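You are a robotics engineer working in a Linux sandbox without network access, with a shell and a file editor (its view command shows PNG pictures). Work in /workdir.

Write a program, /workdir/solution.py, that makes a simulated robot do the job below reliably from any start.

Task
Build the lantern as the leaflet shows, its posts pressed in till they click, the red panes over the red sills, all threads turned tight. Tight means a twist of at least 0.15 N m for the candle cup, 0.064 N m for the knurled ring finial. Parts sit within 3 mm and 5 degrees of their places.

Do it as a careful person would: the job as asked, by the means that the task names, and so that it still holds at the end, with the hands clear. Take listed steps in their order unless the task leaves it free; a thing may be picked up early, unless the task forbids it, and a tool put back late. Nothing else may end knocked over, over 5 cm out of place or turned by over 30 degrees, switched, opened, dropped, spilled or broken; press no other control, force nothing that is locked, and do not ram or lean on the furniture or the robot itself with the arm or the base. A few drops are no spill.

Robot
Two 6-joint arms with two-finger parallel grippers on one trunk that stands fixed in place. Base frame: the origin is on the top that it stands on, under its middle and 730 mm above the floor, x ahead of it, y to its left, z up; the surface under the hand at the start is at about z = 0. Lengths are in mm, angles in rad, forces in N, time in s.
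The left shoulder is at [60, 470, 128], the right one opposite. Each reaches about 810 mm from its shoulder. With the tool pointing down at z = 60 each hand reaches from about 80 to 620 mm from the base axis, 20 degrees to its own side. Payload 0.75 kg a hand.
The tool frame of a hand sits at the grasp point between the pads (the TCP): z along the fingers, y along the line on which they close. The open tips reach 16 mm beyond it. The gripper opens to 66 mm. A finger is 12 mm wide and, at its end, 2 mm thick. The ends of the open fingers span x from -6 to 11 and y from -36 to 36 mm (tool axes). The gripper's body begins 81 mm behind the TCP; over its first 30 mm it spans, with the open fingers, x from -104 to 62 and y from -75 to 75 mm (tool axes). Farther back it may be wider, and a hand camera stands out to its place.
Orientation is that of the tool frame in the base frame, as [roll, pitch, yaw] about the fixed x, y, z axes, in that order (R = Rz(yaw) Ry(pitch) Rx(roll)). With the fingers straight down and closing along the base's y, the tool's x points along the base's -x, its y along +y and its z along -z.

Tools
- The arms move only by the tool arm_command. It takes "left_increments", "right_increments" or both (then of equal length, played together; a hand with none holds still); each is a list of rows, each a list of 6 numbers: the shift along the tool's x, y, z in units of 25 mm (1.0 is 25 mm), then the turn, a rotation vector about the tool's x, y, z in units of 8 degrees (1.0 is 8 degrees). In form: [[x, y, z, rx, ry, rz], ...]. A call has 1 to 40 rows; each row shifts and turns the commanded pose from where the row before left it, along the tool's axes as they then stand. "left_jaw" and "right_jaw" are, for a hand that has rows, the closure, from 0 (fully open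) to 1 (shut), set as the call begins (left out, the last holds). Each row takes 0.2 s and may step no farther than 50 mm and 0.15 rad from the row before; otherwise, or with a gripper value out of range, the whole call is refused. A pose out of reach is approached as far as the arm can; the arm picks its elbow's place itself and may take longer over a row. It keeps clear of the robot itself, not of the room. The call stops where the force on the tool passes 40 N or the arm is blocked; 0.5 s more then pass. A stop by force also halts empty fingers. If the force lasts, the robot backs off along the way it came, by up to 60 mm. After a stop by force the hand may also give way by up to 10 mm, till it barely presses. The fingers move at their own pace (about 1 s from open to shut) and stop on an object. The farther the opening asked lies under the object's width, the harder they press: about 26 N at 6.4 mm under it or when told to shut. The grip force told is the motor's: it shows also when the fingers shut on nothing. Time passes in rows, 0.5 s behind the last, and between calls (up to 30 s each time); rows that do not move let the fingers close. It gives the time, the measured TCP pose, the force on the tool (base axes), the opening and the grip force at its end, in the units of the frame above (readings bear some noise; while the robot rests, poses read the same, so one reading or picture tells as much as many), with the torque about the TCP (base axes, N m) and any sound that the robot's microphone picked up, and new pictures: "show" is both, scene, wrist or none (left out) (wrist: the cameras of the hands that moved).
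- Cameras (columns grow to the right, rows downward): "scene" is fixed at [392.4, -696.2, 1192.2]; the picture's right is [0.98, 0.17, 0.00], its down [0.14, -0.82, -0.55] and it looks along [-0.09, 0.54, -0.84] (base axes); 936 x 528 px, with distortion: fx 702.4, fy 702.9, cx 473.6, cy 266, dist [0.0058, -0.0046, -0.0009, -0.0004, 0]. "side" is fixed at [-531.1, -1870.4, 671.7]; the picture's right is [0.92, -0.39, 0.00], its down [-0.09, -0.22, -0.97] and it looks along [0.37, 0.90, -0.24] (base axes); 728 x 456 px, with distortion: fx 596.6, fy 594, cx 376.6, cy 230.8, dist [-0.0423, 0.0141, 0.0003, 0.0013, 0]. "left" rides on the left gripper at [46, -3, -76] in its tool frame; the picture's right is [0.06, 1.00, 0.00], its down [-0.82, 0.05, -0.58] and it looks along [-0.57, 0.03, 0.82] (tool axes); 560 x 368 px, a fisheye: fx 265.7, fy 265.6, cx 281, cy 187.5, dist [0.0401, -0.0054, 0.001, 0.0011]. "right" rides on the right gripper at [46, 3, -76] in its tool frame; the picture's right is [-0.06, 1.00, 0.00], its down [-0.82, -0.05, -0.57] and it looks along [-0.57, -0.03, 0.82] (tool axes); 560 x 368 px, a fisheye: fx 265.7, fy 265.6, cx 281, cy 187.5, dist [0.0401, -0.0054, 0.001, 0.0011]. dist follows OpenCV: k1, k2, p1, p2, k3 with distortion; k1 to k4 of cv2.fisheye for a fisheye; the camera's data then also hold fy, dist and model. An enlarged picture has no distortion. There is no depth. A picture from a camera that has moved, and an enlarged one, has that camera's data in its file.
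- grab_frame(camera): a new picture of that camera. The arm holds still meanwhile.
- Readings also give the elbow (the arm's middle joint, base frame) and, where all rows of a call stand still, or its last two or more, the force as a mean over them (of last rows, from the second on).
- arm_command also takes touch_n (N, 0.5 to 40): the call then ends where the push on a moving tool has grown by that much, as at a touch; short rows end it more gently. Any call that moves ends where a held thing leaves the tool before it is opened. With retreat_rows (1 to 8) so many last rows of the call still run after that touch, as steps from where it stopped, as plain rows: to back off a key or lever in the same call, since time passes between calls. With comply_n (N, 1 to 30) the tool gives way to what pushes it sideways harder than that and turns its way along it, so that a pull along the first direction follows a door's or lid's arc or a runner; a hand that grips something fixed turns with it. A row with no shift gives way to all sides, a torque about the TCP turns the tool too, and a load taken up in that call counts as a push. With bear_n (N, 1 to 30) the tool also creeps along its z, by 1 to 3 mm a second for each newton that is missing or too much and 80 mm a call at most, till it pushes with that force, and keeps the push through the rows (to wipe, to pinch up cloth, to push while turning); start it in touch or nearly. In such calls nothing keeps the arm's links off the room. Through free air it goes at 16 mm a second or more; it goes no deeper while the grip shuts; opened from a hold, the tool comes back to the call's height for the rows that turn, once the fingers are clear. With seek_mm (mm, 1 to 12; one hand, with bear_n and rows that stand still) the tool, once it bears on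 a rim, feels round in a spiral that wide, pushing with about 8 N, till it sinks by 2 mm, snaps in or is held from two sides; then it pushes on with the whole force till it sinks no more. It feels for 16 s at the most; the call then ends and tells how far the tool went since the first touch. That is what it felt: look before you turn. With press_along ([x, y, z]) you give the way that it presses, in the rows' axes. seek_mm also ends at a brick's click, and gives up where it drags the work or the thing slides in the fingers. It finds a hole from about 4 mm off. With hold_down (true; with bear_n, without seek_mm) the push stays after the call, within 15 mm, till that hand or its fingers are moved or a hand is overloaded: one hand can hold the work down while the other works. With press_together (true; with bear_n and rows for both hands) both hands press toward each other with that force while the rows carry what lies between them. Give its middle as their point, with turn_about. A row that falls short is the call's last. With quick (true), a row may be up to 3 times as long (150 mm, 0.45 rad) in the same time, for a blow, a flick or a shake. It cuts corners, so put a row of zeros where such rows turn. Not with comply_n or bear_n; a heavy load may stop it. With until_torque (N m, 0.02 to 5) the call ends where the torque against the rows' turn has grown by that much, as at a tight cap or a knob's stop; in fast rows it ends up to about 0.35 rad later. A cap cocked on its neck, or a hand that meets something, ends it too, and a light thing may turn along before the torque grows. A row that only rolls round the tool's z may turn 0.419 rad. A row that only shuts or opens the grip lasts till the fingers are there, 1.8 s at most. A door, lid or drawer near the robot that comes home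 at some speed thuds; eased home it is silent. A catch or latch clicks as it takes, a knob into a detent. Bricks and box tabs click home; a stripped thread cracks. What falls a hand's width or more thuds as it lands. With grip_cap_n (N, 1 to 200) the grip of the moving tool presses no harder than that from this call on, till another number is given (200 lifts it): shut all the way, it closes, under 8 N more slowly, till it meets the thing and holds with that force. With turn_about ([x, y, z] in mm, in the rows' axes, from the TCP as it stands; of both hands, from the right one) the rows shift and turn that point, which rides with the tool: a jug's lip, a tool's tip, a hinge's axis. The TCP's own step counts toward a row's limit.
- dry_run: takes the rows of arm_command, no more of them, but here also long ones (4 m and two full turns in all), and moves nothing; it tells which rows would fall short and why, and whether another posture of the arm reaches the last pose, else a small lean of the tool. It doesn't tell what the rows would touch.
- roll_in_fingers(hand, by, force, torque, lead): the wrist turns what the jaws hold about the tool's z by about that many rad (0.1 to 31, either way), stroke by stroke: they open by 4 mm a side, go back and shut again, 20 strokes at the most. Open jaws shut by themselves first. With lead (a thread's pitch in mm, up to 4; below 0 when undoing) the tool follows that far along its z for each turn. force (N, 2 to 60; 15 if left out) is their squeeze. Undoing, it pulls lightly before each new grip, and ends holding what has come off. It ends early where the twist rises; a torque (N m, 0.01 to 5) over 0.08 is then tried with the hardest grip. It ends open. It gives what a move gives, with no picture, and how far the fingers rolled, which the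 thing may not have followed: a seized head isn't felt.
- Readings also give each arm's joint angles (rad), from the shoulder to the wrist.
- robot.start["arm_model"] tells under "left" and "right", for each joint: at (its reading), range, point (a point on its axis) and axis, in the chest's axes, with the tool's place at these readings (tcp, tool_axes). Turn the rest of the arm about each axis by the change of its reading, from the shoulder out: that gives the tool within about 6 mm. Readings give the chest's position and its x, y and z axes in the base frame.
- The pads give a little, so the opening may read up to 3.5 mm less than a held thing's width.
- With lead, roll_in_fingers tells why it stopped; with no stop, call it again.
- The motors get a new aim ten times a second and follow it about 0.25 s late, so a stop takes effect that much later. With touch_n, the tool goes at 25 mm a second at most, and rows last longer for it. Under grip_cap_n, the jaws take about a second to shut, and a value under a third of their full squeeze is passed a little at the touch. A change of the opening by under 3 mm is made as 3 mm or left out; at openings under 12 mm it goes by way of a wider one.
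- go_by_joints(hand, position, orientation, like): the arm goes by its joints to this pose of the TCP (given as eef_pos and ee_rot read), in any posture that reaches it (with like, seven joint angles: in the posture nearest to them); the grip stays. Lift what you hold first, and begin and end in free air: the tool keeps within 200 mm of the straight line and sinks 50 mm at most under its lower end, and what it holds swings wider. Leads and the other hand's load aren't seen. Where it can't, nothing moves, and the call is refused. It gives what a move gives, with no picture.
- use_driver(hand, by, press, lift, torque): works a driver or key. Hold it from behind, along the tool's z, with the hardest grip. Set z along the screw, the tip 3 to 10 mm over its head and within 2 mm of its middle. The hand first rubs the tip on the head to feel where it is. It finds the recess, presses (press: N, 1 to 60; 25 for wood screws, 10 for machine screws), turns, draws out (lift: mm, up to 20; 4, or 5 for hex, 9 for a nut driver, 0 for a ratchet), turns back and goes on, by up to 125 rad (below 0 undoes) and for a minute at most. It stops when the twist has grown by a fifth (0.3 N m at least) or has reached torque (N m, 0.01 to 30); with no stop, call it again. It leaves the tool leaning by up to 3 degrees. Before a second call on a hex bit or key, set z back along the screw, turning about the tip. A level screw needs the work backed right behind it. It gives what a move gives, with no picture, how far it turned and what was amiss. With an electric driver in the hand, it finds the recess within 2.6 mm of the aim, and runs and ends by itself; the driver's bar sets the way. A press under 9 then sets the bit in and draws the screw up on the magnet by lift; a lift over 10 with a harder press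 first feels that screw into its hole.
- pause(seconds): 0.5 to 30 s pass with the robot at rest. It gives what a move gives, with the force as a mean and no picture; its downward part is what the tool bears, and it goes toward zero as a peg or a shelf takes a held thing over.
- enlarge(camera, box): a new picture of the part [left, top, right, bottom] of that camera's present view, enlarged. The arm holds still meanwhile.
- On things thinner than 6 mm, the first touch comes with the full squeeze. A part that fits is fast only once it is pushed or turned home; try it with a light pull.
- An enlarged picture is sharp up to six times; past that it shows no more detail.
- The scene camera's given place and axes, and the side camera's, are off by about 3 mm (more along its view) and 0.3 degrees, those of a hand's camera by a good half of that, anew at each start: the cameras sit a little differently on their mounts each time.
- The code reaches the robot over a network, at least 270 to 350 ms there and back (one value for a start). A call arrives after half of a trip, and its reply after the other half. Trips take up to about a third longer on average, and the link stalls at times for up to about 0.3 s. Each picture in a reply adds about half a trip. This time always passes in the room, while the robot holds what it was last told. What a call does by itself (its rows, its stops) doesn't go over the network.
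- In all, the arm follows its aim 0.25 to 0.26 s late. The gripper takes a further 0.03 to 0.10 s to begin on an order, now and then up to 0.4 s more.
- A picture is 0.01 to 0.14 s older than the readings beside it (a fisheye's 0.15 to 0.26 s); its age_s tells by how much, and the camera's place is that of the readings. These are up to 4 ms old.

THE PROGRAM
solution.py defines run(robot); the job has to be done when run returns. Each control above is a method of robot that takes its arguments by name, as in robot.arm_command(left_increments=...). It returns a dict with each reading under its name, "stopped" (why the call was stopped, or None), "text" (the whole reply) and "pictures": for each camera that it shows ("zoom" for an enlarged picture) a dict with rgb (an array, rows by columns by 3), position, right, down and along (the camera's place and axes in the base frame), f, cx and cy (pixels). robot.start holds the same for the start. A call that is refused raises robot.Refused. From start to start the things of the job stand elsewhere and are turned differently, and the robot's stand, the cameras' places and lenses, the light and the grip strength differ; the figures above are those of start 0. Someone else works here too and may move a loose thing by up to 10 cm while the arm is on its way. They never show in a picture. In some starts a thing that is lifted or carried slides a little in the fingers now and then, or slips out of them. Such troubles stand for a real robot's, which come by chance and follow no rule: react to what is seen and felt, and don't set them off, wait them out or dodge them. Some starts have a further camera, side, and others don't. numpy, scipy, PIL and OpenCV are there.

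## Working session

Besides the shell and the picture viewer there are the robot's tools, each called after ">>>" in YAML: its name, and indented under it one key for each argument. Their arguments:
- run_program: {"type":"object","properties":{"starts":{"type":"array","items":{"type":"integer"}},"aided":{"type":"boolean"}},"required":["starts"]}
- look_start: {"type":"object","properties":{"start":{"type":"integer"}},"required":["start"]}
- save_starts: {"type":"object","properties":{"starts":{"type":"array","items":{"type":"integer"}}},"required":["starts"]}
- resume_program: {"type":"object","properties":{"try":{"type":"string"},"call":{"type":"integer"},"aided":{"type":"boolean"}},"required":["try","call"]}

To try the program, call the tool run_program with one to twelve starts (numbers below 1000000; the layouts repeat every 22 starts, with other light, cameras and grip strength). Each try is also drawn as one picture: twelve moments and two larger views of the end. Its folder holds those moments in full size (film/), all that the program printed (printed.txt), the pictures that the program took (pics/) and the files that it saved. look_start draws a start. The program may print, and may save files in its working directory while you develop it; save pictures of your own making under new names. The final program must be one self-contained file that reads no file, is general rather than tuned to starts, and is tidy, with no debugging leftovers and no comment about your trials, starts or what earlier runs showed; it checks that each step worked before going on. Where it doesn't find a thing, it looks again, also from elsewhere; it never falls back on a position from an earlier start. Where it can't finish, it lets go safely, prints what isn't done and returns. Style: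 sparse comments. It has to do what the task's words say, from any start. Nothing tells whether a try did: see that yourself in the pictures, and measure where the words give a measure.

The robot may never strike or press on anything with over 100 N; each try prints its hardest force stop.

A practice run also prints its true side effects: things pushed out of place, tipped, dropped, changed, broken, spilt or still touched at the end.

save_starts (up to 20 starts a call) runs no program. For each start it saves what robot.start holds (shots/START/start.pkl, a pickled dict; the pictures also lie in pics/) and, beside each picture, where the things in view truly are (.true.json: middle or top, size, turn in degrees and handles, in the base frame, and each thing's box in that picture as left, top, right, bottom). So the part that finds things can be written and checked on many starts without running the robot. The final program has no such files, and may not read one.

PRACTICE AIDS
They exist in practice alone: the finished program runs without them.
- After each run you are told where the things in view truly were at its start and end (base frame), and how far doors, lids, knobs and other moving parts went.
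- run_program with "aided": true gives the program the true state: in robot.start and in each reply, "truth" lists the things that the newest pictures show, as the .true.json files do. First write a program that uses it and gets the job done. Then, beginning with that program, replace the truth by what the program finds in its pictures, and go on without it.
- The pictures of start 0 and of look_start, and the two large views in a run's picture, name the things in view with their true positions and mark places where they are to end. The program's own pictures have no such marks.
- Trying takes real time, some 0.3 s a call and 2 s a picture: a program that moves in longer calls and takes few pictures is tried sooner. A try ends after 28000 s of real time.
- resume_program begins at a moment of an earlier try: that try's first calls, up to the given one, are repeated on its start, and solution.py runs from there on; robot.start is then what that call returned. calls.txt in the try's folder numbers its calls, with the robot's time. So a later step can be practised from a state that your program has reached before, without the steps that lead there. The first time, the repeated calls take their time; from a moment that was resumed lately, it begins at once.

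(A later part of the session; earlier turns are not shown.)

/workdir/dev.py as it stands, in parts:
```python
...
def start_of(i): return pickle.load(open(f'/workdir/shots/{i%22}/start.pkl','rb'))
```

```bash
cd /workdir; cat src/d_parts.py src/e_arm.py
```

```text
# ---------------------------------------------------------------- the kit's parts (mm)

BOARD_TOP = 10.0
POST_CIRCLE, SOCKET_FLOOR, SOCKET_TOP, SILL_TOP, STUD_TOP = 68.0, 8.0, 21.0, 23.8, 16.4
SILL_CIRCLE = POST_CIRCLE * np.cos(30 * DEG)
POST_LENGTH, POST_SHOULDER = 125.0, 116.0
PANE_HALF, PANE_HEIGHT = 29.0, 100.0
DOME_PLATE, DOME_NECK, DOME_STUD = 7.0, 85.0, 93.0
POST_HOLES = [(x, y) for y in (165, 225, 285) for x in (-50, -115)]
PANE_SLOTS = [(x, y) for y in (-200, -290) for x in (60, -15, -90)]
POST_RACK, PANE_RACK = (-82.5, 225, 57.5, 85, 12), (-15, -245, 95, 85, 20)


def board_shape():
    s = Shape()
    s.prism(rectangle(165, 410, -BOARD_TOP), rectangle(165, 410), 0.5, 0, 0.2)
    s.loop(rectangle(161, 406))
    for x, y, dx, dy, h in (POST_RACK, PANE_RACK):
        s.prism(rectangle(dx, dy) + [x, y, 0], rectangle(dx, dy, h) + [x, y, 0], 1, 0.5, 0.3)
    return s.done()


def base_shape():
    s = Shape()
    s.prism(polygon(89.5, 6), polygon(89.5, 6, 4), 1, 0, 0.4)
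    s.prism(polygon(83.2, 6, 4), polygon(83.2, 6, SOCKET_FLOOR), 0.4, 0, 0)
    for k in range(6):
        at = polar(POST_CIRCLE, k * 60 * DEG)
        corners = [polygon(r, 6, z, 30 * DEG, at) for r in (13.36, 8.24) for z in (SOCKET_FLOOR, SOCKET_TOP)]
        s.loop(corners[1])
        s.loop(corners[3], 1.5)
        for j in range(6):
            s.solid(np.vstack([c[[j - 1, j]] for c in corners]))
            s.line(corners[0][j], corners[1][j], 0.4)
        T = pose(rz((k * 60 + 30) * DEG)) @ shift(EX * SILL_CIRCLE)
        s.prism(apply(T, rectangle(4.85, 22.4, SOCKET_FLOOR)), apply(T, rectangle(4.85, 22.4, SILL_TOP)), 1, 0, 0)
    s.wall([(3, SOCKET_FLOOR), (3, STUD_TOP - 1)])
    s.circle(2, STUD_TOP)
    return s.done()


def post_shape():
    s = Shape()
    s.prism(polygon(7.9, 6, 0, 30 * DEG), polygon(7.9, 6, 12, 30 * DEG), 0, 0.5, 0.5)
    s.wall([(10.5, 12), (10.5, 13.5)], 0)
    s.circle(10.5, 13.5, 1.5)
    s.wall([(4.6, 13.5), (4.6, 110)], 0)
    s.wall([(3, POST_SHOULDER), (3, 121)])
    s.wall([(3, 121), (0.8, POST_LENGTH)])
    for k in range(6):
        T = pose(rz((k * 60 + 30) * DEG))

        def pair(x, y, z):
            return [apply(T @ pose(rz(-side * 30 * DEG)), [x, side * y, z]) for side in (-1, 1)]
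        low, high, top = pair(9.18, 1.56, 13.5), pair(9.18, 1.56, 109.6), pair(9.2, 2.95, POST_SHOULDER)
        ridge, tip = apply(T, [[9.67, 0, 13.5], [9.67, 0, POST_SHOULDER]]), apply(T, [5.9, 0, POST_SHOULDER])
        s.solid(np.vstack([low, high, top, ridge, tip, pair(4.6, 1.56, 13.5), pair(4.6, 1.56, 109.6)]))
        s.line(*ridge, 0.5)
        for a, b, c in zip(low, high, top):
            s.line(a, b)
            s.line(b, c)
        s.loop([ridge[1], top[0], tip, top[1]], 1.5)
    return s.done()


def pane_shape():
    s = Shape()
    s.prism(rectangle(1, PANE_HALF), rectangle(1, PANE_HALF, PANE_HEIGHT), 1, 1, 1)
    return s.done()


def ring_shape():
    s = Shape()
    for k in range(6):
        at = polar(POST_CIRCLE, k * 60 * DEG)
        s.wall([(9.8, 0), (9.8, 9)], 0.5, at=at)
        s.circle(3.75, 9, 2, at)
        T = pose(rz((k * 60 + 30) * DEG))
        s.solid(apply(T, [[x, y * x * 0.577, z] for x in (53.25, 64.6) for y in (-1, 1) for z in (0, 9)]))
        for z, weight in ((9, 1), (0, 0.4)):
            arc = polar(9.8, (k * 60 + np.linspace(-85, 85, 14)) * DEG, z) + at
            for a, b in zip(arc[:-1], arc[1:]):
                s.line(a, b, weight)
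            for x in (53.25, 64.6):
                s.line(apply(T, [x, -25, z]), apply(T, [x, 25, z]), weight)
    return s.done()


def dome_shape():
    s = Shape()
    s.prism(polygon(74, 6, DOME_PLATE), polygon(74, 6, 9.6), 1, 0, 0.7)
    s.wall([(47, 9.6), (49.6, 20), (51, 29), (47.7, 38), (41.3, 48), (27.2, 58), (14.3, 65.5)], 0.6)
    s.wall([(11.9, 68), (11.9, DOME_NECK)])
    s.wall([(3, DOME_NECK), (3, DOME_STUD - 1)])
    for r, z, weight in ((47.3, 9.6, 0.4), (38.85, 50.4, 0.6), (14.3, 65.5, 0.6), (11.9, 68, 0.6),
                         (11.9, DOME_NECK, 1.5), (2, DOME_STUD, 1.5)):
        s.circle(r, z, weight)
    return s.done()


def cup_shape():
    s = Shape()
    for r, z, weight in ((22.2, 30, 1.5), (19.9, 30, 1.5), (22.2, 12.8, 0.7), (11.1, 0, 0.4)):
        s.circle(r, z, weight)
    s.wall([(22.2, 12.8), (22.2, 30)], 0.7, solid=False)
    s.wall([(11.1, 0), (11.1, 12.8)], 0.5)
    s.wall([(22.2, 12.8), (22.2, 14)], 0)
    corners = [polygon(r, 12, z) for r in (22.2, 20.7) for z in (12.8, 30)]
    for j in range(12):
        s.solid(np.vstack([c[[j - 1, j]] for c in corners]))
    return s.done()


def candle_shape():
    s = Shape()
    s.wall([(18.05, 1), (18.05, 44)])
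    s.circle(17.8, 44.3)
    s.circle(17.9, 0.8)
    return s.done()


def finial_shape():
    s = Shape()
    s.wall([(12.1, 0), (12.1, 13.2)])
    s.wall([(12.1, 13.2), (4, 17)], 0)
    for r, z in ((12.1, 0), (12.1, 13.2), (3.7, 0)):
        s.circle(r, z)
    a = np.linspace(-60, 240, 25) * DEG
    loop = np.c_[11.2 * np.cos(a), 0 * a, 28 + 11.2 * np.sin(a)]
    s.tube(loop, 2.4)
    for ends in zip(loop[:-3:3], loop[3::3]):
        s.solid(np.vstack([p + 1.6 * np.r_[np.eye(3), -np.eye(3)] for p in ends]))
    return s.done()


BOARD, BASE, POST, PANE, RING = board_shape(), base_shape(), post_shape(), pane_shape(), ring_shape()
DOME, CUP, CANDLE, FINIAL = dome_shape(), cup_shape(), candle_shape(), finial_shape()


# ---------------------------------------------------------------- the arms

JAW, FINGER_TIP, PAD = 66.0, 16.0, np.array([2.5, 0, 11.0])
JOINT_LOW = np.array([-2.6, -0.9, 0.3, -2.3, 0.25, -2.9])
JOINT_HIGH = np.array([2.6, 1.33, 2.65, 2.3, 2.1, 2.9])
JOINT_PLAY = np.array([7, 28, 20, 7, 12, 11]) * 1e-3
JOINT_GIVE = 1 / np.array([100, 265, 227, 20, 37, 10]) * 1e-3


def finger_shape(side):
    s = Shape()
    cuts = [[(x, side * (0.075 * (FINGER_TIP - z) + y), z) for x in xs for y in (0, thick)] for z, xs, thick in (
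        (FINGER_TIP, (-3.5, 8.5), 2), (-30, (-17, 18), 17), (-40, (-20, 21), 20), (-45, (-22, 26), 20),
        (-53, (-24, 27.5), 20), (-62, (-22, 22), 20), (-82, (-18, 20), 20))]
    s.solid(np.vstack(cuts[:3]))
    s.solid(np.vstack(cuts[2:]))
    return s.done()


def blocks_shape(spacing, *blocks):
    s = Shape()
    for block in blocks:
        s.solid(grid(*block) if len(block) == 3 else block)
    return s.done(spacing)


FINGERS = finger_shape(1), finger_shape(-1)
PALM = blocks_shape(18, ((-27, 27), (-78, 78), (-110, -79)), ((27, 63), (-12, 12), (-96, -66)),
                    ((-105, -27), (-32, 32), (-136, -81)), ((-36, 30), (-36, 36), (-232, -110)))
FOREARM = blocks_shape(40, ((-30, 30), (-42, 42), (-25, 300)))
UPPER_ARM = blocks_shape(45, np.vstack([rectangle(28, 38, 60), grid((-84, 30), (-40, 40), (265, 330))]))
ARM_SHAPES = [UPPER_ARM, FOREARM, PALM, *FINGERS]


class Chain:
    """Kinematics of one arm: waist, shoulder, elbow and a wrist of three joints."""

    def __init__(self, model, chest):
        self.shoulder, elbow, wrist = apply(chest, np.array(model['point'])[[1, 3, 5]])
        self.upper, self.fore = norm(elbow - self.shoulder), norm(wrist - elbow)
        self.hand = norm(apply(chest, model['tcp']) - wrist)

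    def frames(self, q):
        waist = rz(q[..., 0])
        upper = pose(waist @ ry(q[..., 1]), self.shoulder)
        fore = upper @ pose(ry(q[..., 2]), EZ * self.upper)
        wrist = pose(rz(q[..., 3]) @ ry(q[..., 4]) @ rz(q[..., 5]), EZ * self.fore)
        return upper, fore, fore @ wrist @ shift(EZ * self.hand)

    def fk(self, q):
        return self.frames(q)[2]

    def ik(self, T):
        d = T[..., :3, 3] - self.hand * T[..., :3, 2] - self.shoulder
        a, b, c = self.upper, self.fore, norm(d)
        bend = np.arccos(np.clip((c * c - a * a - b * b) / (2 * a * b), -1, 1))
        lift = np.arccos(d[..., 2] / c) - np.arctan2(b * np.sin(bend), a + b * np.cos(bend))
        W = (rz(heading(d)) @ ry(lift + bend)).swapaxes(-1, -2) @ T[..., :3, :3]
        return np.stack([heading(d), lift, bend, heading(W[..., 2]), np.arccos(np.clip(W[..., 2, 2], -1, 1)),
                         np.arctan2(W[..., 2, 1], -W[..., 2, 0])], -1)

    def jacobian(self, q):
        return gap(self.fk(q), self.fk(q + 1e-5 * np.eye(6))).T / 1e-5


def within_limits(q, slack=0.0):
    return ((q > JOINT_LOW - slack) & (q < JOINT_HIGH + slack)).all(-1)


class Arm:
    """One arm. It learns where it truly is from its camera, and how far its joints trail their aims."""

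    ERRORS = np.array([0.03, 0.015, 0.015, 0.05, 0.02, 0.06, 7, 7, 1.5, 2, 2, 2, 0.004, 0.004, 0.004])

    def __init__(self, robot, name):
        self.robot, self.name, start = robot, name, robot.start
        self.chain = Chain(start['arm_model'][name], pose(np.array(start['chest axes']).T, start['chest position']))
        self.read(start)
        self.aim, self.play = self.q.copy(), np.outer([-0.5, 0.5], JOINT_PLAY)
        self.lens = View(start['pictures'][name])
        self.mount = inv(self.chain.fk(self.q)) @ self.lens.T
        self.errors, self.doubt, self.sightings = np.zeros(15), np.diag(self.ERRORS ** 2), []
        self.bias, self.held, self.hold = np.eye(4), None, None

    def read(self, reply):
        self.reply = reply
        T = pose(Rotation.from_euler('xyz', reply[self.name + '_ee_rot']).as_matrix(), reply[self.name + '_eef_pos'])
        self.q, self.opening = self.chain.ik(T), reply[self.name + '_grip_width']

    def frames(self, q=None):
        q = self.q if q is None else q
        return [self.bias @ shift(self.errors[6:9]) @ T for T in self.chain.frames(q + self.errors[:6])]

    def tool(self, q=None):
        return self.frames(q)[2]

    def solve(self, T):
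        return self.chain.ik(inv(self.bias @ shift(self.errors[6:9])) @ T) - self.errors[:6]

    def parts(self, q=None, opening=None):
        upper, fore, tool = self.frames(q)
        half = EY * (self.opening if opening is None else opening) / 2
        return list(zip(ARM_SHAPES, (upper, fore, tool, tool @ shift(half), tool @ shift(-half))))

    def camera_on_tool(self):
        return pose(rot(self.errors[12:]), self.errors[9:12]) @ self.mount

    def camera_tool(self, q, errors):
        """The tool's pose as it would follow from its camera's, for a set of errors."""
        T = shift(errors[..., 6:9]) @ self.chain.fk(q + errors[..., :6])
        return T @ pose(rot(errors[..., 12:]), errors[..., 9:12])

    def slopes(self, q):
        T = self.camera_tool(q, self.errors)
        nudged = self.camera_tool(q[..., None, :], self.errors + 1e-5 * np.eye(15))
        return T, gap(T[..., None, :, :], nudged).swapaxes(-1, -2) / 1e-5

    def spread(self):
        """How far the camera may be from where it is thought to be."""
        J = self.slopes(self.q)[1]
        return np.sqrt(np.diag(J @ self.doubt @ J.T) + np.repeat([1.2, 0.005], 3) ** 2)

    def learn(self, camera, info):
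        """Takes in a measured pose of the camera."""
        cov = np.linalg.inv(info + np.diag(np.repeat([50, 0.3], 3) ** -2.0)) + np.diag(np.repeat([0.5, 0.002], 3) ** 2)
        alike = [s for s in self.sightings if np.abs(s[0] - self.q).max() < 0.08]
        self.sightings = [s for s in self.sightings if all(s is not a for a in alike[1:])]
        self.sightings.append((self.q, camera @ inv(self.mount), np.linalg.inv(cov)))
        q, seen, W = (np.array(v) for v in zip(*self.sightings))
        for _ in range(4):
            T, J = self.slopes(q)
            e = gap(T, seen)
            trust = 1 / (1 + np.einsum('ni,nij,nj->n', e, W, e) / 30)
            JW = J.swapaxes(1, 2) @ W * trust[:, None, None]
            self.doubt = np.linalg.inv((JW @ J).sum(0) + np.diag(self.ERRORS ** -2))
            self.errors = self.errors + self.doubt @ ((JW @ e[..., None]).sum(0)[:, 0] - self.errors / self.ERRORS ** 2)
        self.bias = camera @ inv(self.camera_tool(self.q, self.errors) @ self.mount)

    def steps(self, path, pace):
        """A path of joint angles, from here on, cut into even steps of about pace millimetres."""
        path = np.vstack([self.q, path])
        fine = np.vstack([path[:1]] + [np.linspace(a, b, 9)[1:] for a, b in zip(path[:-1], path[1:])])
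        T = self.chain.fk(fine)
        d = gap(T[:-1], T[1:])
        size = np.max([norm(d[:, :3]), 300 * norm(d[:, 3:]), 200 * np.abs(np.diff(fine, axis=0)).max(1)], 0)
        along = np.r_[0, np.cumsum(size + 1e-9)]
        at = np.linspace(0, along[-1], int(along[-1] / pace) + 2)
        return np.stack([np.interp(at, along, v) for v in fine.T], 1)

    def send(self, aims, jaw=None, **options):
        """Gives the arm a row of aims; tells whether it went through them all."""
        aims = list(aims)
        if jaw is not None:
            options[self.name + '_jaw'] = float(np.clip(1 - jaw / JAW, 0, 1))
        while aims:
            turn = self.chain.fk(np.array([self.aim, aims[0]]))
            d = gap(*turn)
            count = int(max(norm(d[:3]) / 45, norm(d[3:]) / 0.14)) + 1
            aims[:1] = np.linspace(self.aim, aims[0], count + 1)[1:]
            T = self.chain.fk(np.array([self.aim] + aims[:40]))
            D = inv(T[:-1]) @ T[1:]
            rows = np.c_[D[:, :3, 3] / 25, rotvec(D[:, :3, :3]) / (8 * DEG)]
            fits = (norm(rows[:, :3]) < 1.9) & (norm(rows[:, 3:]) * 8 * DEG < 0.145)
            count = len(rows) if fits.all() else int(np.argmin(fits))
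            self.read(self.robot.arm_command(**{self.name + '_increments': rows[:count].tolist()}, **options))
            self.aim, aims = aims[count - 1], aims[count:]
            if self.reply['stopped'] or 'out of reach' in self.reply['text']:
                self.aim = self.q.copy()
                return False
        return True

    def follow(self, path, pace=26, push=None, rest=0, **options):
        """Moves along a path of joint angles, each aim led by its joint's play; push is a force to end with."""
        Q, before = self.steps(path, pace), self.q
        lags = [np.clip(self.aim - self.q, *self.play)]
        for step in np.diff(Q, axis=0):
            lags.append(np.clip(lags[-1] + 20 * step, *self.play))
        lags[0] = lags[1]
        aims = Q + lags
        if push is not None:
            load = JOINT_GIVE * (push @ self.chain.jacobian(Q[-1])[:3])
            aims = np.vstack([aims, aims[-1] + np.linspace(0, 1, int(norm(push) / 4) + 2)[1:, None] * load])
        done = self.send(np.vstack([aims] + [aims[-1]] * rest), **options)
        if done and push is None:
            self.learn_play(np.isclose(lags[-1], self.play), Q[-1] - self.q, self.q - before)
        return done

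    def learn_play(self, led, short, gone):
        way = led[1] * 1.0 - led[0]
        stuck = (np.abs(gone) < 0.001) & (way * short > 0)
        change = np.clip(np.where(stuck, 1.5 * short + 0.001 * way, 0.8 * short), -0.02, 0.02)
        self.play = self.play + change * np.where(np.abs(gone) > 0.06, np.abs(way), led)
        lag = self.aim - self.q
        self.play = np.array([np.minimum(self.play[0], lag), np.maximum(self.play[1], lag)])
        width = np.clip(self.play[1] - self.play[0], 0.5 * JOINT_PLAY, 2 * JOINT_PLAY)
        upper = self.play[1] - lag < lag - self.play[0]
        self.play = np.where(upper, [self.play[1] - width, self.play[1]], [self.play[0], self.play[0] + width])

    def line(self, T):
        """Joint angles along the straight way to pose T."""
        here = self.tool()
        d = gap(here, T)
        count = int(max(norm(d[:3]) / 10, norm(d[3:]) / 0.05)) + 1
        Q = self.solve(moved(here, np.linspace(0, 1, count + 1)[1:, None] * d))
        if not within_limits(Q, 0.12).all() or np.abs(np.diff(np.vstack([self.q, Q]), axis=0)).max() > 0.6:
            raise Trouble('the %s arm cannot reach there' % self.name)
        return Q

    def slide(self, T, pace=12, **options):
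        return self.follow(self.line(T), pace, **options)

    def settle(self, T, point=PAD, within=(0.7, 1.0, 0.5 * DEG), tries=5):
        """Creeps up on pose T till a point of the tool is close enough: across, in height, in angle."""
        for attempt in range(tries + 1):
            here = self.tool()
            e = apply(T, point) - apply(here, point)
            if norm(e[:2]) < within[0] and abs(e[2]) < within[1] and norm(gap(here, T)[3:]) < within[2]:
                return True
            if attempt == tries or not self.slide(T):
                return False

    def grip(self, opening, force=200):
        self.send([self.aim] * 3, jaw=opening, grip_cap_n=force)
```

```bash
cd /workdir; cat src/f_bench.py; cat rec.py lg.py dev.py mont.py; cat exp5.py
```

```text
# ---------------------------------------------------------------- the bench: what stands where, and ways round it

FAR = 45.0
ROOM = blocks_shape(500, ((-900, 900), (-900, 900), (-80, -BOARD_TOP)), ((400, 500), (-900, 900), (-20, 1000)),
                    ((315, 400), (-900, 310), (290, 400)), ((-900, 900), (580, 680), (-20, 1000)),
                    ((-900, -170), (492, 600), (320, 440)),
                    [(x, y, z) for x, z in ((176, -10), (325, 262), (380, 262), (380, -10)) for y in (-235, 235)])
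MAST = blocks_shape(500, np.vstack([polygon(58, 8), polygon(58, 8, 110), polygon(40, 8, 700, at=(-60, 0, 0))]))
PEDESTAL = blocks_shape(500, np.vstack([polygon(108, 8, z) for z in (0, 20)]), np.vstack([polygon(66, 8, z) for z in (0, 165)]))


class Thing:
    def __init__(self, name, shape, T=None, firm=False):
        self.name, self.shape, self.T, self.firm, self.placed = name, shape, T, firm, False

    @property
    def centre(self):
        return apply(self.T, self.shape.middle)

    @property
    def corners(self):
        return apply(self.T, self.shape.corners)


def kit_at(T):
    """The board with the things that have set places on it."""
    things = [Thing('board', BOARD, T, True), Thing('base', BASE, T @ pose(rz(30 * DEG)), True)]
    things += [Thing('post', POST, T @ pose(rz(30 * DEG), (x, y, 0)), True) for x, y in POST_HOLES]
    return things + [Thing('pane', PANE, T @ shift((x, y, 0))) for x, y in PANE_SLOTS]


def models(things):
    return [(t.shape, t.T) for t in things]


def find_kit(views):
    """Where the board lies, and the score of that find."""
    best = None
    for x, y in grid((300, 400), (-70, 40, 150)):
        T = shift((x, y, BOARD_TOP))
        fit = Fit(views, models(kit_at(T)), T, (40, 40, 3, 0.004, 0.004, 0.12), polish=False)
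        best = fit if best is None or fit.match > best.match else best
    fit = Fit(views, models(kit_at(best.T)), best.T, (6, 6, 5, 0.005, 0.005, 0.015))
    return fit.T, fit.score


class Bench:
    def __init__(self, robot):
        self.robot, self.things = robot, []
        self.arms = [Arm(robot, 'left'), Arm(robot, 'right')]
        self.random = np.random.default_rng(0)

    def other(self, arm):
        return self.arms[arm is self.arms[0]]

    def standing(self, but=()):
        """All things whose place is known; those in a hand go with it."""
        for arm in self.arms:
            if arm.held:
                arm.held.T = arm.tool() @ arm.hold
        return [t for t in self.things if t.T is not None and t not in but]

    # ------------------------------------------------------------ looking

    def picture(self, arm, points=None):
        """A picture from a hand, enlarged round some points if they are given."""
        arm.lens.T = arm.tool() @ arm.camera_on_tool()
        if points is None:
            view = View(self.robot.grab_frame(camera=arm.name)['pictures'][arm.name])
        else:
            view = View(self.robot.enlarge(camera=arm.name, box=arm.lens.box(points))['pictures']['zoom'])
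        view.T, view.arm = arm.lens.T, arm
        view.blockers = [(s, inv(view.T) @ T, 1.5) for s, T in arm.parts()[3:] + self.other(arm).parts()]
        return view

    def look(self, arm, points=None, marks=None):
        """A picture whose camera has been placed by the things that stand firm in it."""
        view = self.picture(arm, points)
        marks = marks or [t for t in self.standing() if t.firm]
        spread = 1.5 * arm.spread()
        others = models(self.standing(marks))
        for search in (False, True)[int(spread[:3].max() > 4):]:
            fit = Fit([view], models(marks), shift(arm.tool()[:3, 3]), spread, others, search)
            if search:
                fit = Fit([view], models(marks), fit.frame, spread, others, False, 4, fit.x)
            if fit.count < 40 or fit.score > 0.5:
                break
        view.score = fit.score if fit.count >= 40 else 0
        if view.score > 0.4:
            view.T = inv(fit.M) @ view.T
            arm.learn(view.T, fit.info)
        return view

    # ------------------------------------------------------------ keeping clear

    def clearance(self, arm, Q, opening=None, load=None, but=(), alone=False):
        """How near the arm, with its load (shape, hold), comes to anything at each set of joint angles."""
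        Q = np.reshape(Q, (-1, 6))
        parts = arm.parts(Q, opening)
        points = [apply(T, shape.points) for shape, T in parts]
        if load:
            points.append(apply(parts[2][1] @ load[1], load[0].points))
        P, hand = np.concatenate(points, 1), np.concatenate(points[2:], 1)
        least = UPPER_ARM.distance(apply(inv(parts[0][1]), hand).reshape(-1, 3), FAR).reshape(len(Q), -1).min(1)
        other = self.other(arm)
        obstacles = models(self.standing(list(but) + [arm.held] + [other.held] * alone))
        obstacles += [(ROOM, self.things[0].T), (MAST, np.eye(4))] + ([] if alone else other.parts())
        for X, (shape, T) in [(P, o) for o in obstacles] + [(hand, (PEDESTAL, shift(a.chain.shoulder * [1, 1, 0])))
                                                             for a in self.arms]:
            near = norm(X - apply(T, shape.middle)) < norm(shape.high - shape.middle) + FAR
            if near.any():
                d = np.full(near.shape, FAR)
                d[near] = shape.distance(apply(inv(T), X[near]), FAR)
                least = np.minimum(least, d.min(1))
        return np.minimum(least, FAR)

    def route(self, arm, goal, margin=22):
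        """A path of joint angles from here to the goal that keeps clear of everything."""
        load = arm.held and (arm.held.shape, arm.hold)
        ends = np.array([arm.q, goal])
        tips, room = arm.tool(ends)[:, :3, 3], self.clearance(arm, ends, None, load)

        def length(a, b):
            return norm((b - a) * [400, 500, 350, 120, 200, 80])

        def free(a, b):
            Q = np.linspace(a, b, int(length(a, b) / 16) + 2)
            for part in (Q[2::5], Q):
                away = norm(arm.tool(part)[:, None, :3, 3] - tips)
                needed = np.minimum(margin, (room - 1.5 + 0.15 * away).min(1))
                if len(part) and (self.clearance(arm, part, None, load) < needed).any():
                    return False
            return True

        if free(*ends):
            return [goal]
        trees = [[[ends[0]]], [[ends[1]]]]
        for attempt in range(160):
            tree, rest = trees[attempt % 2], trees[1 - attempt % 2]
            branch = tree[self.random.integers(len(tree))] if attempt > 30 else tree[0]
            rise, wide = self.random.uniform(0.05, 0.45), min(1.0, attempt / 40)
            via = branch[-1] + rise * np.array([0, -1, 0, 0, 1, 0]) * (1 + wide)
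            via += wide * self.random.normal(size=6) * [0.25, 0.1, 0.25, 0.2, 0.3, 0.4]
            via = np.clip(via, JOINT_LOW, JOINT_HIGH)
            if free(branch[-1], via):
                tree.append(branch + [via])
                for other in sorted(rest, key=lambda b: length(b[-1], via))[:3]:
                    if free(via, other[-1]):
                        path = tree[-1] + other[::-1]
                        return (path[::-1] if attempt % 2 else path)[1:]
        raise Trouble('no clear way for the %s arm' % arm.name)

    def travel(self, arm, T, **options):
        """Takes the tool to pose T through free air."""
        arm.bias = np.eye(4)
        if not arm.follow(self.route(arm, arm.solve(T)), **options):
            raise Trouble('the %s arm was stopped: %s' % (arm.name, arm.reply['stopped']))

class Recorder:
    def __init__(self, robot):
        import pickle
        self._r=robot; self.start=robot.start; self.Refused=robot.Refused; self._n=0; self._p=pickle
        self._f=open('log.pkl','wb'); self._dump('start',{},robot.start,0); self.note=None
    def _dump(self,name,kw,r,dt):
        r=dict(r)
        if r.get('pictures'):
            r['pictures']={c:{**p,'rgb':cv2.imencode('.jpg',np.ascontiguousarray(p['rgb'][...,::-1]),[cv2.IMWRITE_JPEG_QUALITY,97,cv2.IMWRITE_JPEG_SAMPLING_FACTOR,cv2.IMWRITE_JPEG_SAMPLING_FACTOR_444])[1].tobytes()} for c,p in r['pictures'].items()}
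        self._p.dump(dict(n=self._n,name=name,kw=kw,r=r,dt=dt,note=getattr(self,'note',None) if self._n else None),self._f); self._f.flush()
    def __getattr__(self,name):
        if name=='note': return None
        f=getattr(self._r,name)
        def g(**kw):
            t=time.time(); r=f(**kw); self._n+=1; self._dump(name,kw,r,time.time()-t); return r
        return g
import pickle,cv2,numpy as np,glob
def load(run):
    f=glob.glob(f'/workdir/runs/{run}*/**/log.pkl',recursive=True)[0] if not str(run).endswith('pkl') else run
    out=[]
    with open(f,'rb') as h:
        while True:
            try: out.append(pickle.load(h))
            except EOFError: break
    return out
def pic(e,c=None):
    ps=e['r']['pictures']; p=dict(ps[c or list(ps)[0]])
    p['rgb']=cv2.imdecode(np.frombuffer(p['rgb'],np.uint8),1)[...,::-1].copy(); return p
import glob,sys,json,pickle,time
from scipy import optimize,ndimage
for _f in sorted(glob.glob('/workdir/src/*.py')): exec(compile(open(_f).read(),_f,'exec'))
from lg import *; from mont import *
np.set_printoptions(precision=2,suppress=True,linewidth=200)
def draw(view,things,others=(),k=1,crop=False,step=3,col=(255,255,0)):
    im=np.ascontiguousarray(view.rgb[...,::-1]); im=cv2.resize(im,None,fx=k,fy=k,interpolation=cv2.INTER_CUBIC); A=[]
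    for s,T in things:
        P,D,w=outline(view,s,T,list(things)+list(others),step)
        if not len(P): continue
        uv=(view.project(P)+.5)*k-.5; A.append(uv)
        for p in uv: cv2.circle(im,(int(p[0]*16),int(p[1]*16)),8,col,-1,cv2.LINE_AA,4)
    if crop and A:
        A=np.vstack(A); lo=np.maximum(A.min(0)-25,0).astype(int); hi=(A.max(0)+25).astype(int); im=im[lo[1]:hi[1],lo[0]:hi[0]]
    return im
def shapefit(make,p0,obs,free,iters=((6,2),(4,1.3),(3,.8),(3,.7)),psig=2.0,others=None):
    """obs: list of [view,T,sigma6]; joint fit of shape parameters and one pose a view"""
    p=dict(p0); n=len(free)
    for reach,width in iters:
        sh=make(**p); shs=[make(**{**p,k:p[k]+.05}) for k in free]; rows=[]
        for i,o in enumerate(obs):
            v,T,sg=o[:3]; eye=apply(inv(T),v.T[:3,3]); P,D,w=outline(v,sh,T,o[3] if len(o)>3 else (),4)
            S=sh.segments(eye); Po=apply(inv(T),P); A=S[:,:3]; d=S[:,3:6]-A
            t=np.clip(((Po[:,None]-A)*d).sum(2)/np.maximum((d*d).sum(1),1e-9),0,1); e=np.linalg.norm(A+t[...,None]*d-Po[:,None],axis=2)+(S[:,6]<=0)*9; ix=e.argmin(1); t=t[np.arange(len(ix)),ix][:,None]
            uv,al,no=normals(v,P,D); J=np.zeros((len(P),n+6*len(obs)))
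            for j,s2 in enumerate(shs):
                S2=s2.segments(eye)[ix]; J[:,j]=((v.project(apply(T,S2[:,:3]*(1-t)+S2[:,3:6]*t))-uv)*no).sum(1)/.05
            F=Fit.__new__(Fit); F.frame=pose(None,T[:3,3]); F.x=np.zeros(6)
            J[:,n+6*i:n+6*i+6]=F.slopes(v,P,no); rows.append((J,w)+edge_candidates(v,uv,al,no,reach))
        J,w,off,cl=(np.concatenate(v) for v in zip(*rows)); dx=np.zeros(J.shape[1]); sig=np.r_[[psig]*n,np.concatenate([np.maximum(o[2],1e-6) for o in obs])]
        for s in np.geomspace(width,.55*width,7):
            near=cl*np.exp(-.5*((off-(J@dx)[:,None])/s)**2)+1e-12; fo=near.sum(1); k=w*fo/(fo+.12)/(s*s*12)
            H=(J*k[:,None]).T@J+np.diag(sig**-2.); dx=np.linalg.solve(H,(k*(near*off).sum(1)/fo)@J)
        for j,k in enumerate(free): p[k]+=dx[j]
        for i,o in enumerate(obs): o[1]=moved(o[1],dx[n+6*i:n+6*i+6])
    sd=np.sqrt(np.diag(np.linalg.inv(H)))
    print(' '.join(f'{k}={p[k]:.2f}({sd[j]:.2f})' for j,k in enumerate(free)),'inl',(fo>.2).mean().round(2))
    return p
def truth(i):
    T={}
    for f in glob.glob(f'/workdir/shots/{i%22}/pics/*.true.json'):
        for t in json.load(open(f))['things']: T[(t['name'],tuple(t['centre']))]=t
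    return list(T.values())
def true_board(i):
    th=truth(i); r=[t for t in th if t['name']=='crown ring'][0]; a=(r['yaw']+90)*DEG; B=pose(rz(a),np.array(r['centre'])+rz(a)@[-78,-178,-5]); B[2,3]=10
    for _ in range(2):
        P=[];Q=[]
        for t in th:
            if 'post' in t['name']: c=np.array(POST_HOLES)
            elif 'pane' in t['name']: c=np.array(PANE_SLOTS)+[-0.6,0]
            else: continue
            l=apply(inv(B),t['centre'])[:2]; P.append(c[np.linalg.norm(c-l,axis=1).argmin()]); Q.append(t['centre'][:2])
        P=np.array(P,float);Q=np.array(Q); p=P-P.mean(0); q=Q-Q.mean(0); a=np.arctan2((p[:,0]*q[:,1]-p[:,1]*q[:,0]).sum(),(p*q).sum())
        B=pose(rz(a),np.r_[Q.mean(0)-rz(a)[:2,:2]@P.mean(0),10])
    return B
def rd(r,h): return pose(Rotation.from_euler('xyz',r[h+'_ee_rot']).as_matrix(),r[h+'_eef_pos'])

class Fake:
    def __init__(self,start): self.start=start
def start_of(i): return pickle.load(open(f'/workdir/shots/{i%22}/start.pkl','rb'))
import cv2,glob,numpy as np,sys
def fit(im,w,h):
    s=min(w/im.shape[1],h/im.shape[0]); o=np.zeros((h,w,3),np.uint8); r=cv2.resize(im,None,fx=s,fy=s,interpolation=cv2.INTER_AREA if s<1 else cv2.INTER_CUBIC); o[:min(h,r.shape[0]),:min(w,r.shape[1])]=r[:h,:w]; return o
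def mont(out,ims,cols=2,w=None,h=None,labels=None):
    if labels is None: labels=[f.split('/')[-1][:-4] if isinstance(f,str) else '' for f in ims]
    ims=[cv2.imread(f) if isinstance(f,str) else f for f in ims]
    w=w or max(i.shape[1] for i in ims); h=h or int(max(i.shape[0]*w/i.shape[1] for i in ims))
    ims=[fit(i,w,h) for i in ims]
    for i,l in zip(ims,labels): cv2.putText(i,str(l),(4,16),0,.5,(0,255,255),1)
    while len(ims)%cols: ims.append(np.zeros_like(ims[0]))
    cv2.imwrite(out,np.vstack([np.hstack(ims[k:k+cols]) for k in range(0,len(ims),cols)]))
if __name__=='__main__':
    mont(sys.argv[1],sys.argv[4:],int(sys.argv[2]),int(sys.argv[3]))

def run(robot):
    np.set_printoptions(precision=1,suppress=True,linewidth=200)
    robot=Recorder(robot)
    rng=np.random.default_rng(0)
    for name,sg in(('left',1),('right',-1)):
        a=Arm(robot,name)
        def show(tag,T):
            print(name,tag,'err',gap(T,a.tool())*[1,1,1,1e3,1e3,1e3],'play',(a.play*1e3).round().astype(int).tolist())
        for k in range(5):
            p=np.array([rng.uniform(300,400),sg*rng.uniform(-60,150),rng.uniform(200,230)])
            T=pose(down(heading(p-a.chain.shoulder),.6),p)
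            a.follow([a.solve(shift(EZ*30)@T)]); a.slide(T); show('arrive',T)
            for j in range(3): a.slide(T); show(' settle',T)
            for d in ([1,0,0],[0,-1,0],[-2,1,0]):
                T=shift(d)@T
                for j in range(2): a.slide(T); show(f' step{d}',T)
            T=shift(EZ*-10)@T; a.slide(T,pace=4); show(' down',T)
            T=shift(EZ*10)@T; a.slide(T,pace=4); show(' up',T)
        a.follow([a.solve(pose(down(),[330,sg*300,260]))])
    a=Arm.__new__(Arm)
```

View /workdir/start0/pics/000_scene.png

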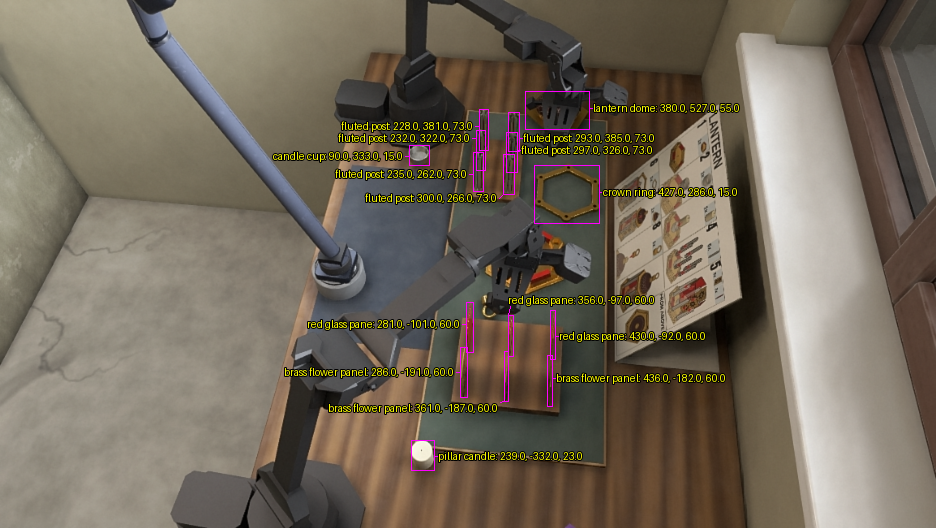

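```bash
cd /workdir; ls runs v | head -80; ls shots/0 shots/0/pics; cat shots/0/pics/*scene.true.json | head -c 2500; export OMP_NUM_THREADS=1; python -c "
from dev import *
s=start_of(0)
print(s.keys()); print(s['text'][:1500]); print(s['arm_model']['left'])"
```

```text
runs:
003_start15
004_start14
005_start14
006_start11
006_start15
006_start19
006_start21
006_start7
006_start9
007_start11
007_start19
008_start19
009_start19

v:
a.png
b.png
base.pkl
c11.png
c19.png
cal.pkl
candle.png
cup.png
dome.png
finial.png
kit.png
kit.txt
post.png
ring.png
scenes0.png
scenes1.png
scenes2.png
scenes3.png
shots/0:
pics
start.pkl

shots/0/pics:
000_left.json
000_left.png
000_left.true.json
000_right.json
000_right.png
000_right.true.json
000_scene.json
000_scene.png
000_scene.true.json
000_side.json
000_side.png
000_side.true.json
{"time_s": 0.0, "things": [{"name": "red glass pane", "centre": [281.0, -101.0, 60.0], "size": [58.0, 2.0, 100.0], "yaw": -87.0, "tilt": 2, "foot_top_z": [10.0, 110.0], "box": [466, 302, 473, 352]}, {"name": "brass flower panel", "centre": [286.0, -191.0, 60.0], "size": [58.0, 2.0, 100.0], "yaw": -87.0, "tilt": 2, "foot_top_z": [10.0, 110.0], "box": [460, 347, 467, 397]}, {"name": "red glass pane", "centre": [356.0, -97.0, 60.0], "size": [58.0, 2.0, 100.0], "yaw": -87.0, "tilt": 2, "foot_top_z": [10.0, 110.0], "box": [508, 315, 513, 356]}, {"name": "brass flower panel", "centre": [361.0, -187.0, 60.0], "size": [58.0, 2.0, 100.0], "yaw": -87.0, "tilt": 2, "foot_top_z": [10.0, 110.0], "box": [504, 351, 508, 401]}, {"name": "red glass pane", "centre": [430.0, -92.0, 60.0], "size": [58.0, 2.0, 100.0], "yaw": -87.0, "tilt": 2, "foot_top_z": [10.0, 110.0], "box": [550, 310, 555, 359]}, {"name": "brass flower panel", "centre": [436.0, -182.0, 60.0], "size": [58.0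, 2.0, 100.0], "yaw": -87.0, "tilt": 2, "foot_top_z": [10.0, 110.0], "box": [547, 355, 552, 406]}, {"name": "pillar candle", "centre": [239.0, -332.0, 23.0], "size": [36.0, 36.0, 46.0], "yaw": -111.0, "tilt": 0, "foot_top_z": [0.0, 46.0], "box": [411, 440, 434, 470]}, {"name": "crown ring", "centre": [427.0, 286.0, 15.0], "size": [156.0, 137.0, 9.0], "yaw": -87.0, "tilt": 0, "foot_top_z": [10.0, 19.0], "box": [534, 165, 599, 223]}, {"name": "lantern dome", "centre": [380.0, 527.0, 55.0], "size": [148.0, 128.0, 93.0], "yaw": -167.0, "tilt": 10, "foot_top_z": [-4.0, 115.0], "box": [525, 91, 589, 129]}, {"name": "fluted post", "centre": [235.0, 262.0, 73.0], "size": [21.0, 21.0, 125.0], "yaw": -87.0, "tilt": 0, "foot_top_z": [10.0, 135.0], "box": [473, 152, 483, 191]}, {"name": "fluted post", "centre": [232.0, 322.0, 73.0], "size": [21.0, 21.0, 125.0], "yaw": -87.0, "tilt": 0, "foot_top_z": [10.0, 135.0], "box": [476, 130, 485, 170]}, {"name": "fluted post", "centre": [228.0, 381.0, 73.0], "size": [21.0, 21.0, 125.0], "yaw": -87.0, "tilt": 0, "foot_top_z": [10.0, 135.0], "box": [479, 109, 488, 150]}, {"name": "fluted post", "centre": [300.0, 266.0, 73.0], "size": [21.0, 21.0, 125.0], "yaw": -87.0, "tilt": 0, "foot_top_z": [10.0, 135.0], "box": [503, 154, 514, 194]}, {"name": "fluted post", "centre": [297.0, 326.0, 73.0], "size": [21.0, 21.0, 125.0], "yaw": -87.0, "tilt": 0, "foot_top_z": [10.0, 135.0], "box": [506, 132, 517, 172]}, {"name": "fluted post", "centre": [293.0, 385.0, 73.0], "size": [21.0, 21.0, dict_keys(['stopped', 'text', 'clock', 'left_eef_pos', 'left_ee_rot', 'left_contact_force', 'left_torque', 'left_grip_width', 'left_grasp_force', 'left_joint angles', 'left_elbow', 'right_eef_pos', 'right_ee_rot', 'right_contact_force', 'right_torque', 'right_grip_width',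 'right_grasp_force', 'right_joint angles', 'right_elbow', 'chest position', 'chest axes', 'pictures', 'arm_model'])
clock: 0.0
left_eef_pos: [387.9, 243.5, 223.2]
left_ee_rot: [3.133, -0.011, 3.14]
left_contact_force: [0.3, -0.1, -0.4]
left_torque: [0.03, -0.03, 0.02]
left_grip_width: 66.0
left_grasp_force: 0.0
left_joint angles: [0.606, 0.141, 0.0, 1.408, 0.0, 1.606, 0.602]
left_elbow: [142.9, 411.8, 417.1]
right_eef_pos: [339.6, -101.4, 222.1]
right_ee_rot: [-3.129, -0.007, 3.14]
right_contact_force: [0.3, 0.0, 1.1]
right_torque: [0.01, 0.01, 0.01]
right_grip_width: 66.0
right_grasp_force: 0.0
right_joint angles: [0.922, 0.386, 0.0, 1.054, 0.0, 1.716, 0.922]
right_elbow: [161.1, -336.0, 383.1]
chest position: [-0.1, 0.2, 127.8]
chest axes: [[1.0, -0.0005, 0.0], [0.0005, 1.0, 0.0], [0.0, 0.0, 1.0]]
{'at': [0.60511, 0.1412, 0.0, 1.40883, -0.0007, 1.60553, 0.60284], 'range': [[-3.05433, 3.05433], [-1.81514, 1.22173], [0.0, 0.0], [0.03491, 3.10669], [-3.05433, 3.05433], [-1.8326, 2.19911], [-3.05433, 3.05433]], 'point': [[60.0, 470.0, -48.0], [60.0, 470.0, 0.0], [60.0, 470.0, 0.0], [143.2, 412.5, 288.7], [307.7, 298.7, 292.8], [389.9, 241.8, 294.9], [388.7, 242.7, 190.1]], 'axis': [[0.0, 0.0, -1.0], [0.5688, 0.8225, 0.0], [0.0, 0.0, 0.0], [0.5688, 0.8225, 0.0], [-0.8223, 0.5687, -0.0207], [0.5688, 0.8225, 0.0007], [0.0111, -0.0086, 0.9999]], 'slides': [False, False, False, False, False, False, False], 'tcp': [387.8, 243.6, 95.2], 'tool_axes': [[-0.9999, 0.0013, 0.0103], [0.0014, 1.0, 0.0085], [-0.0103, 0.0086, -0.9999]]}
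```

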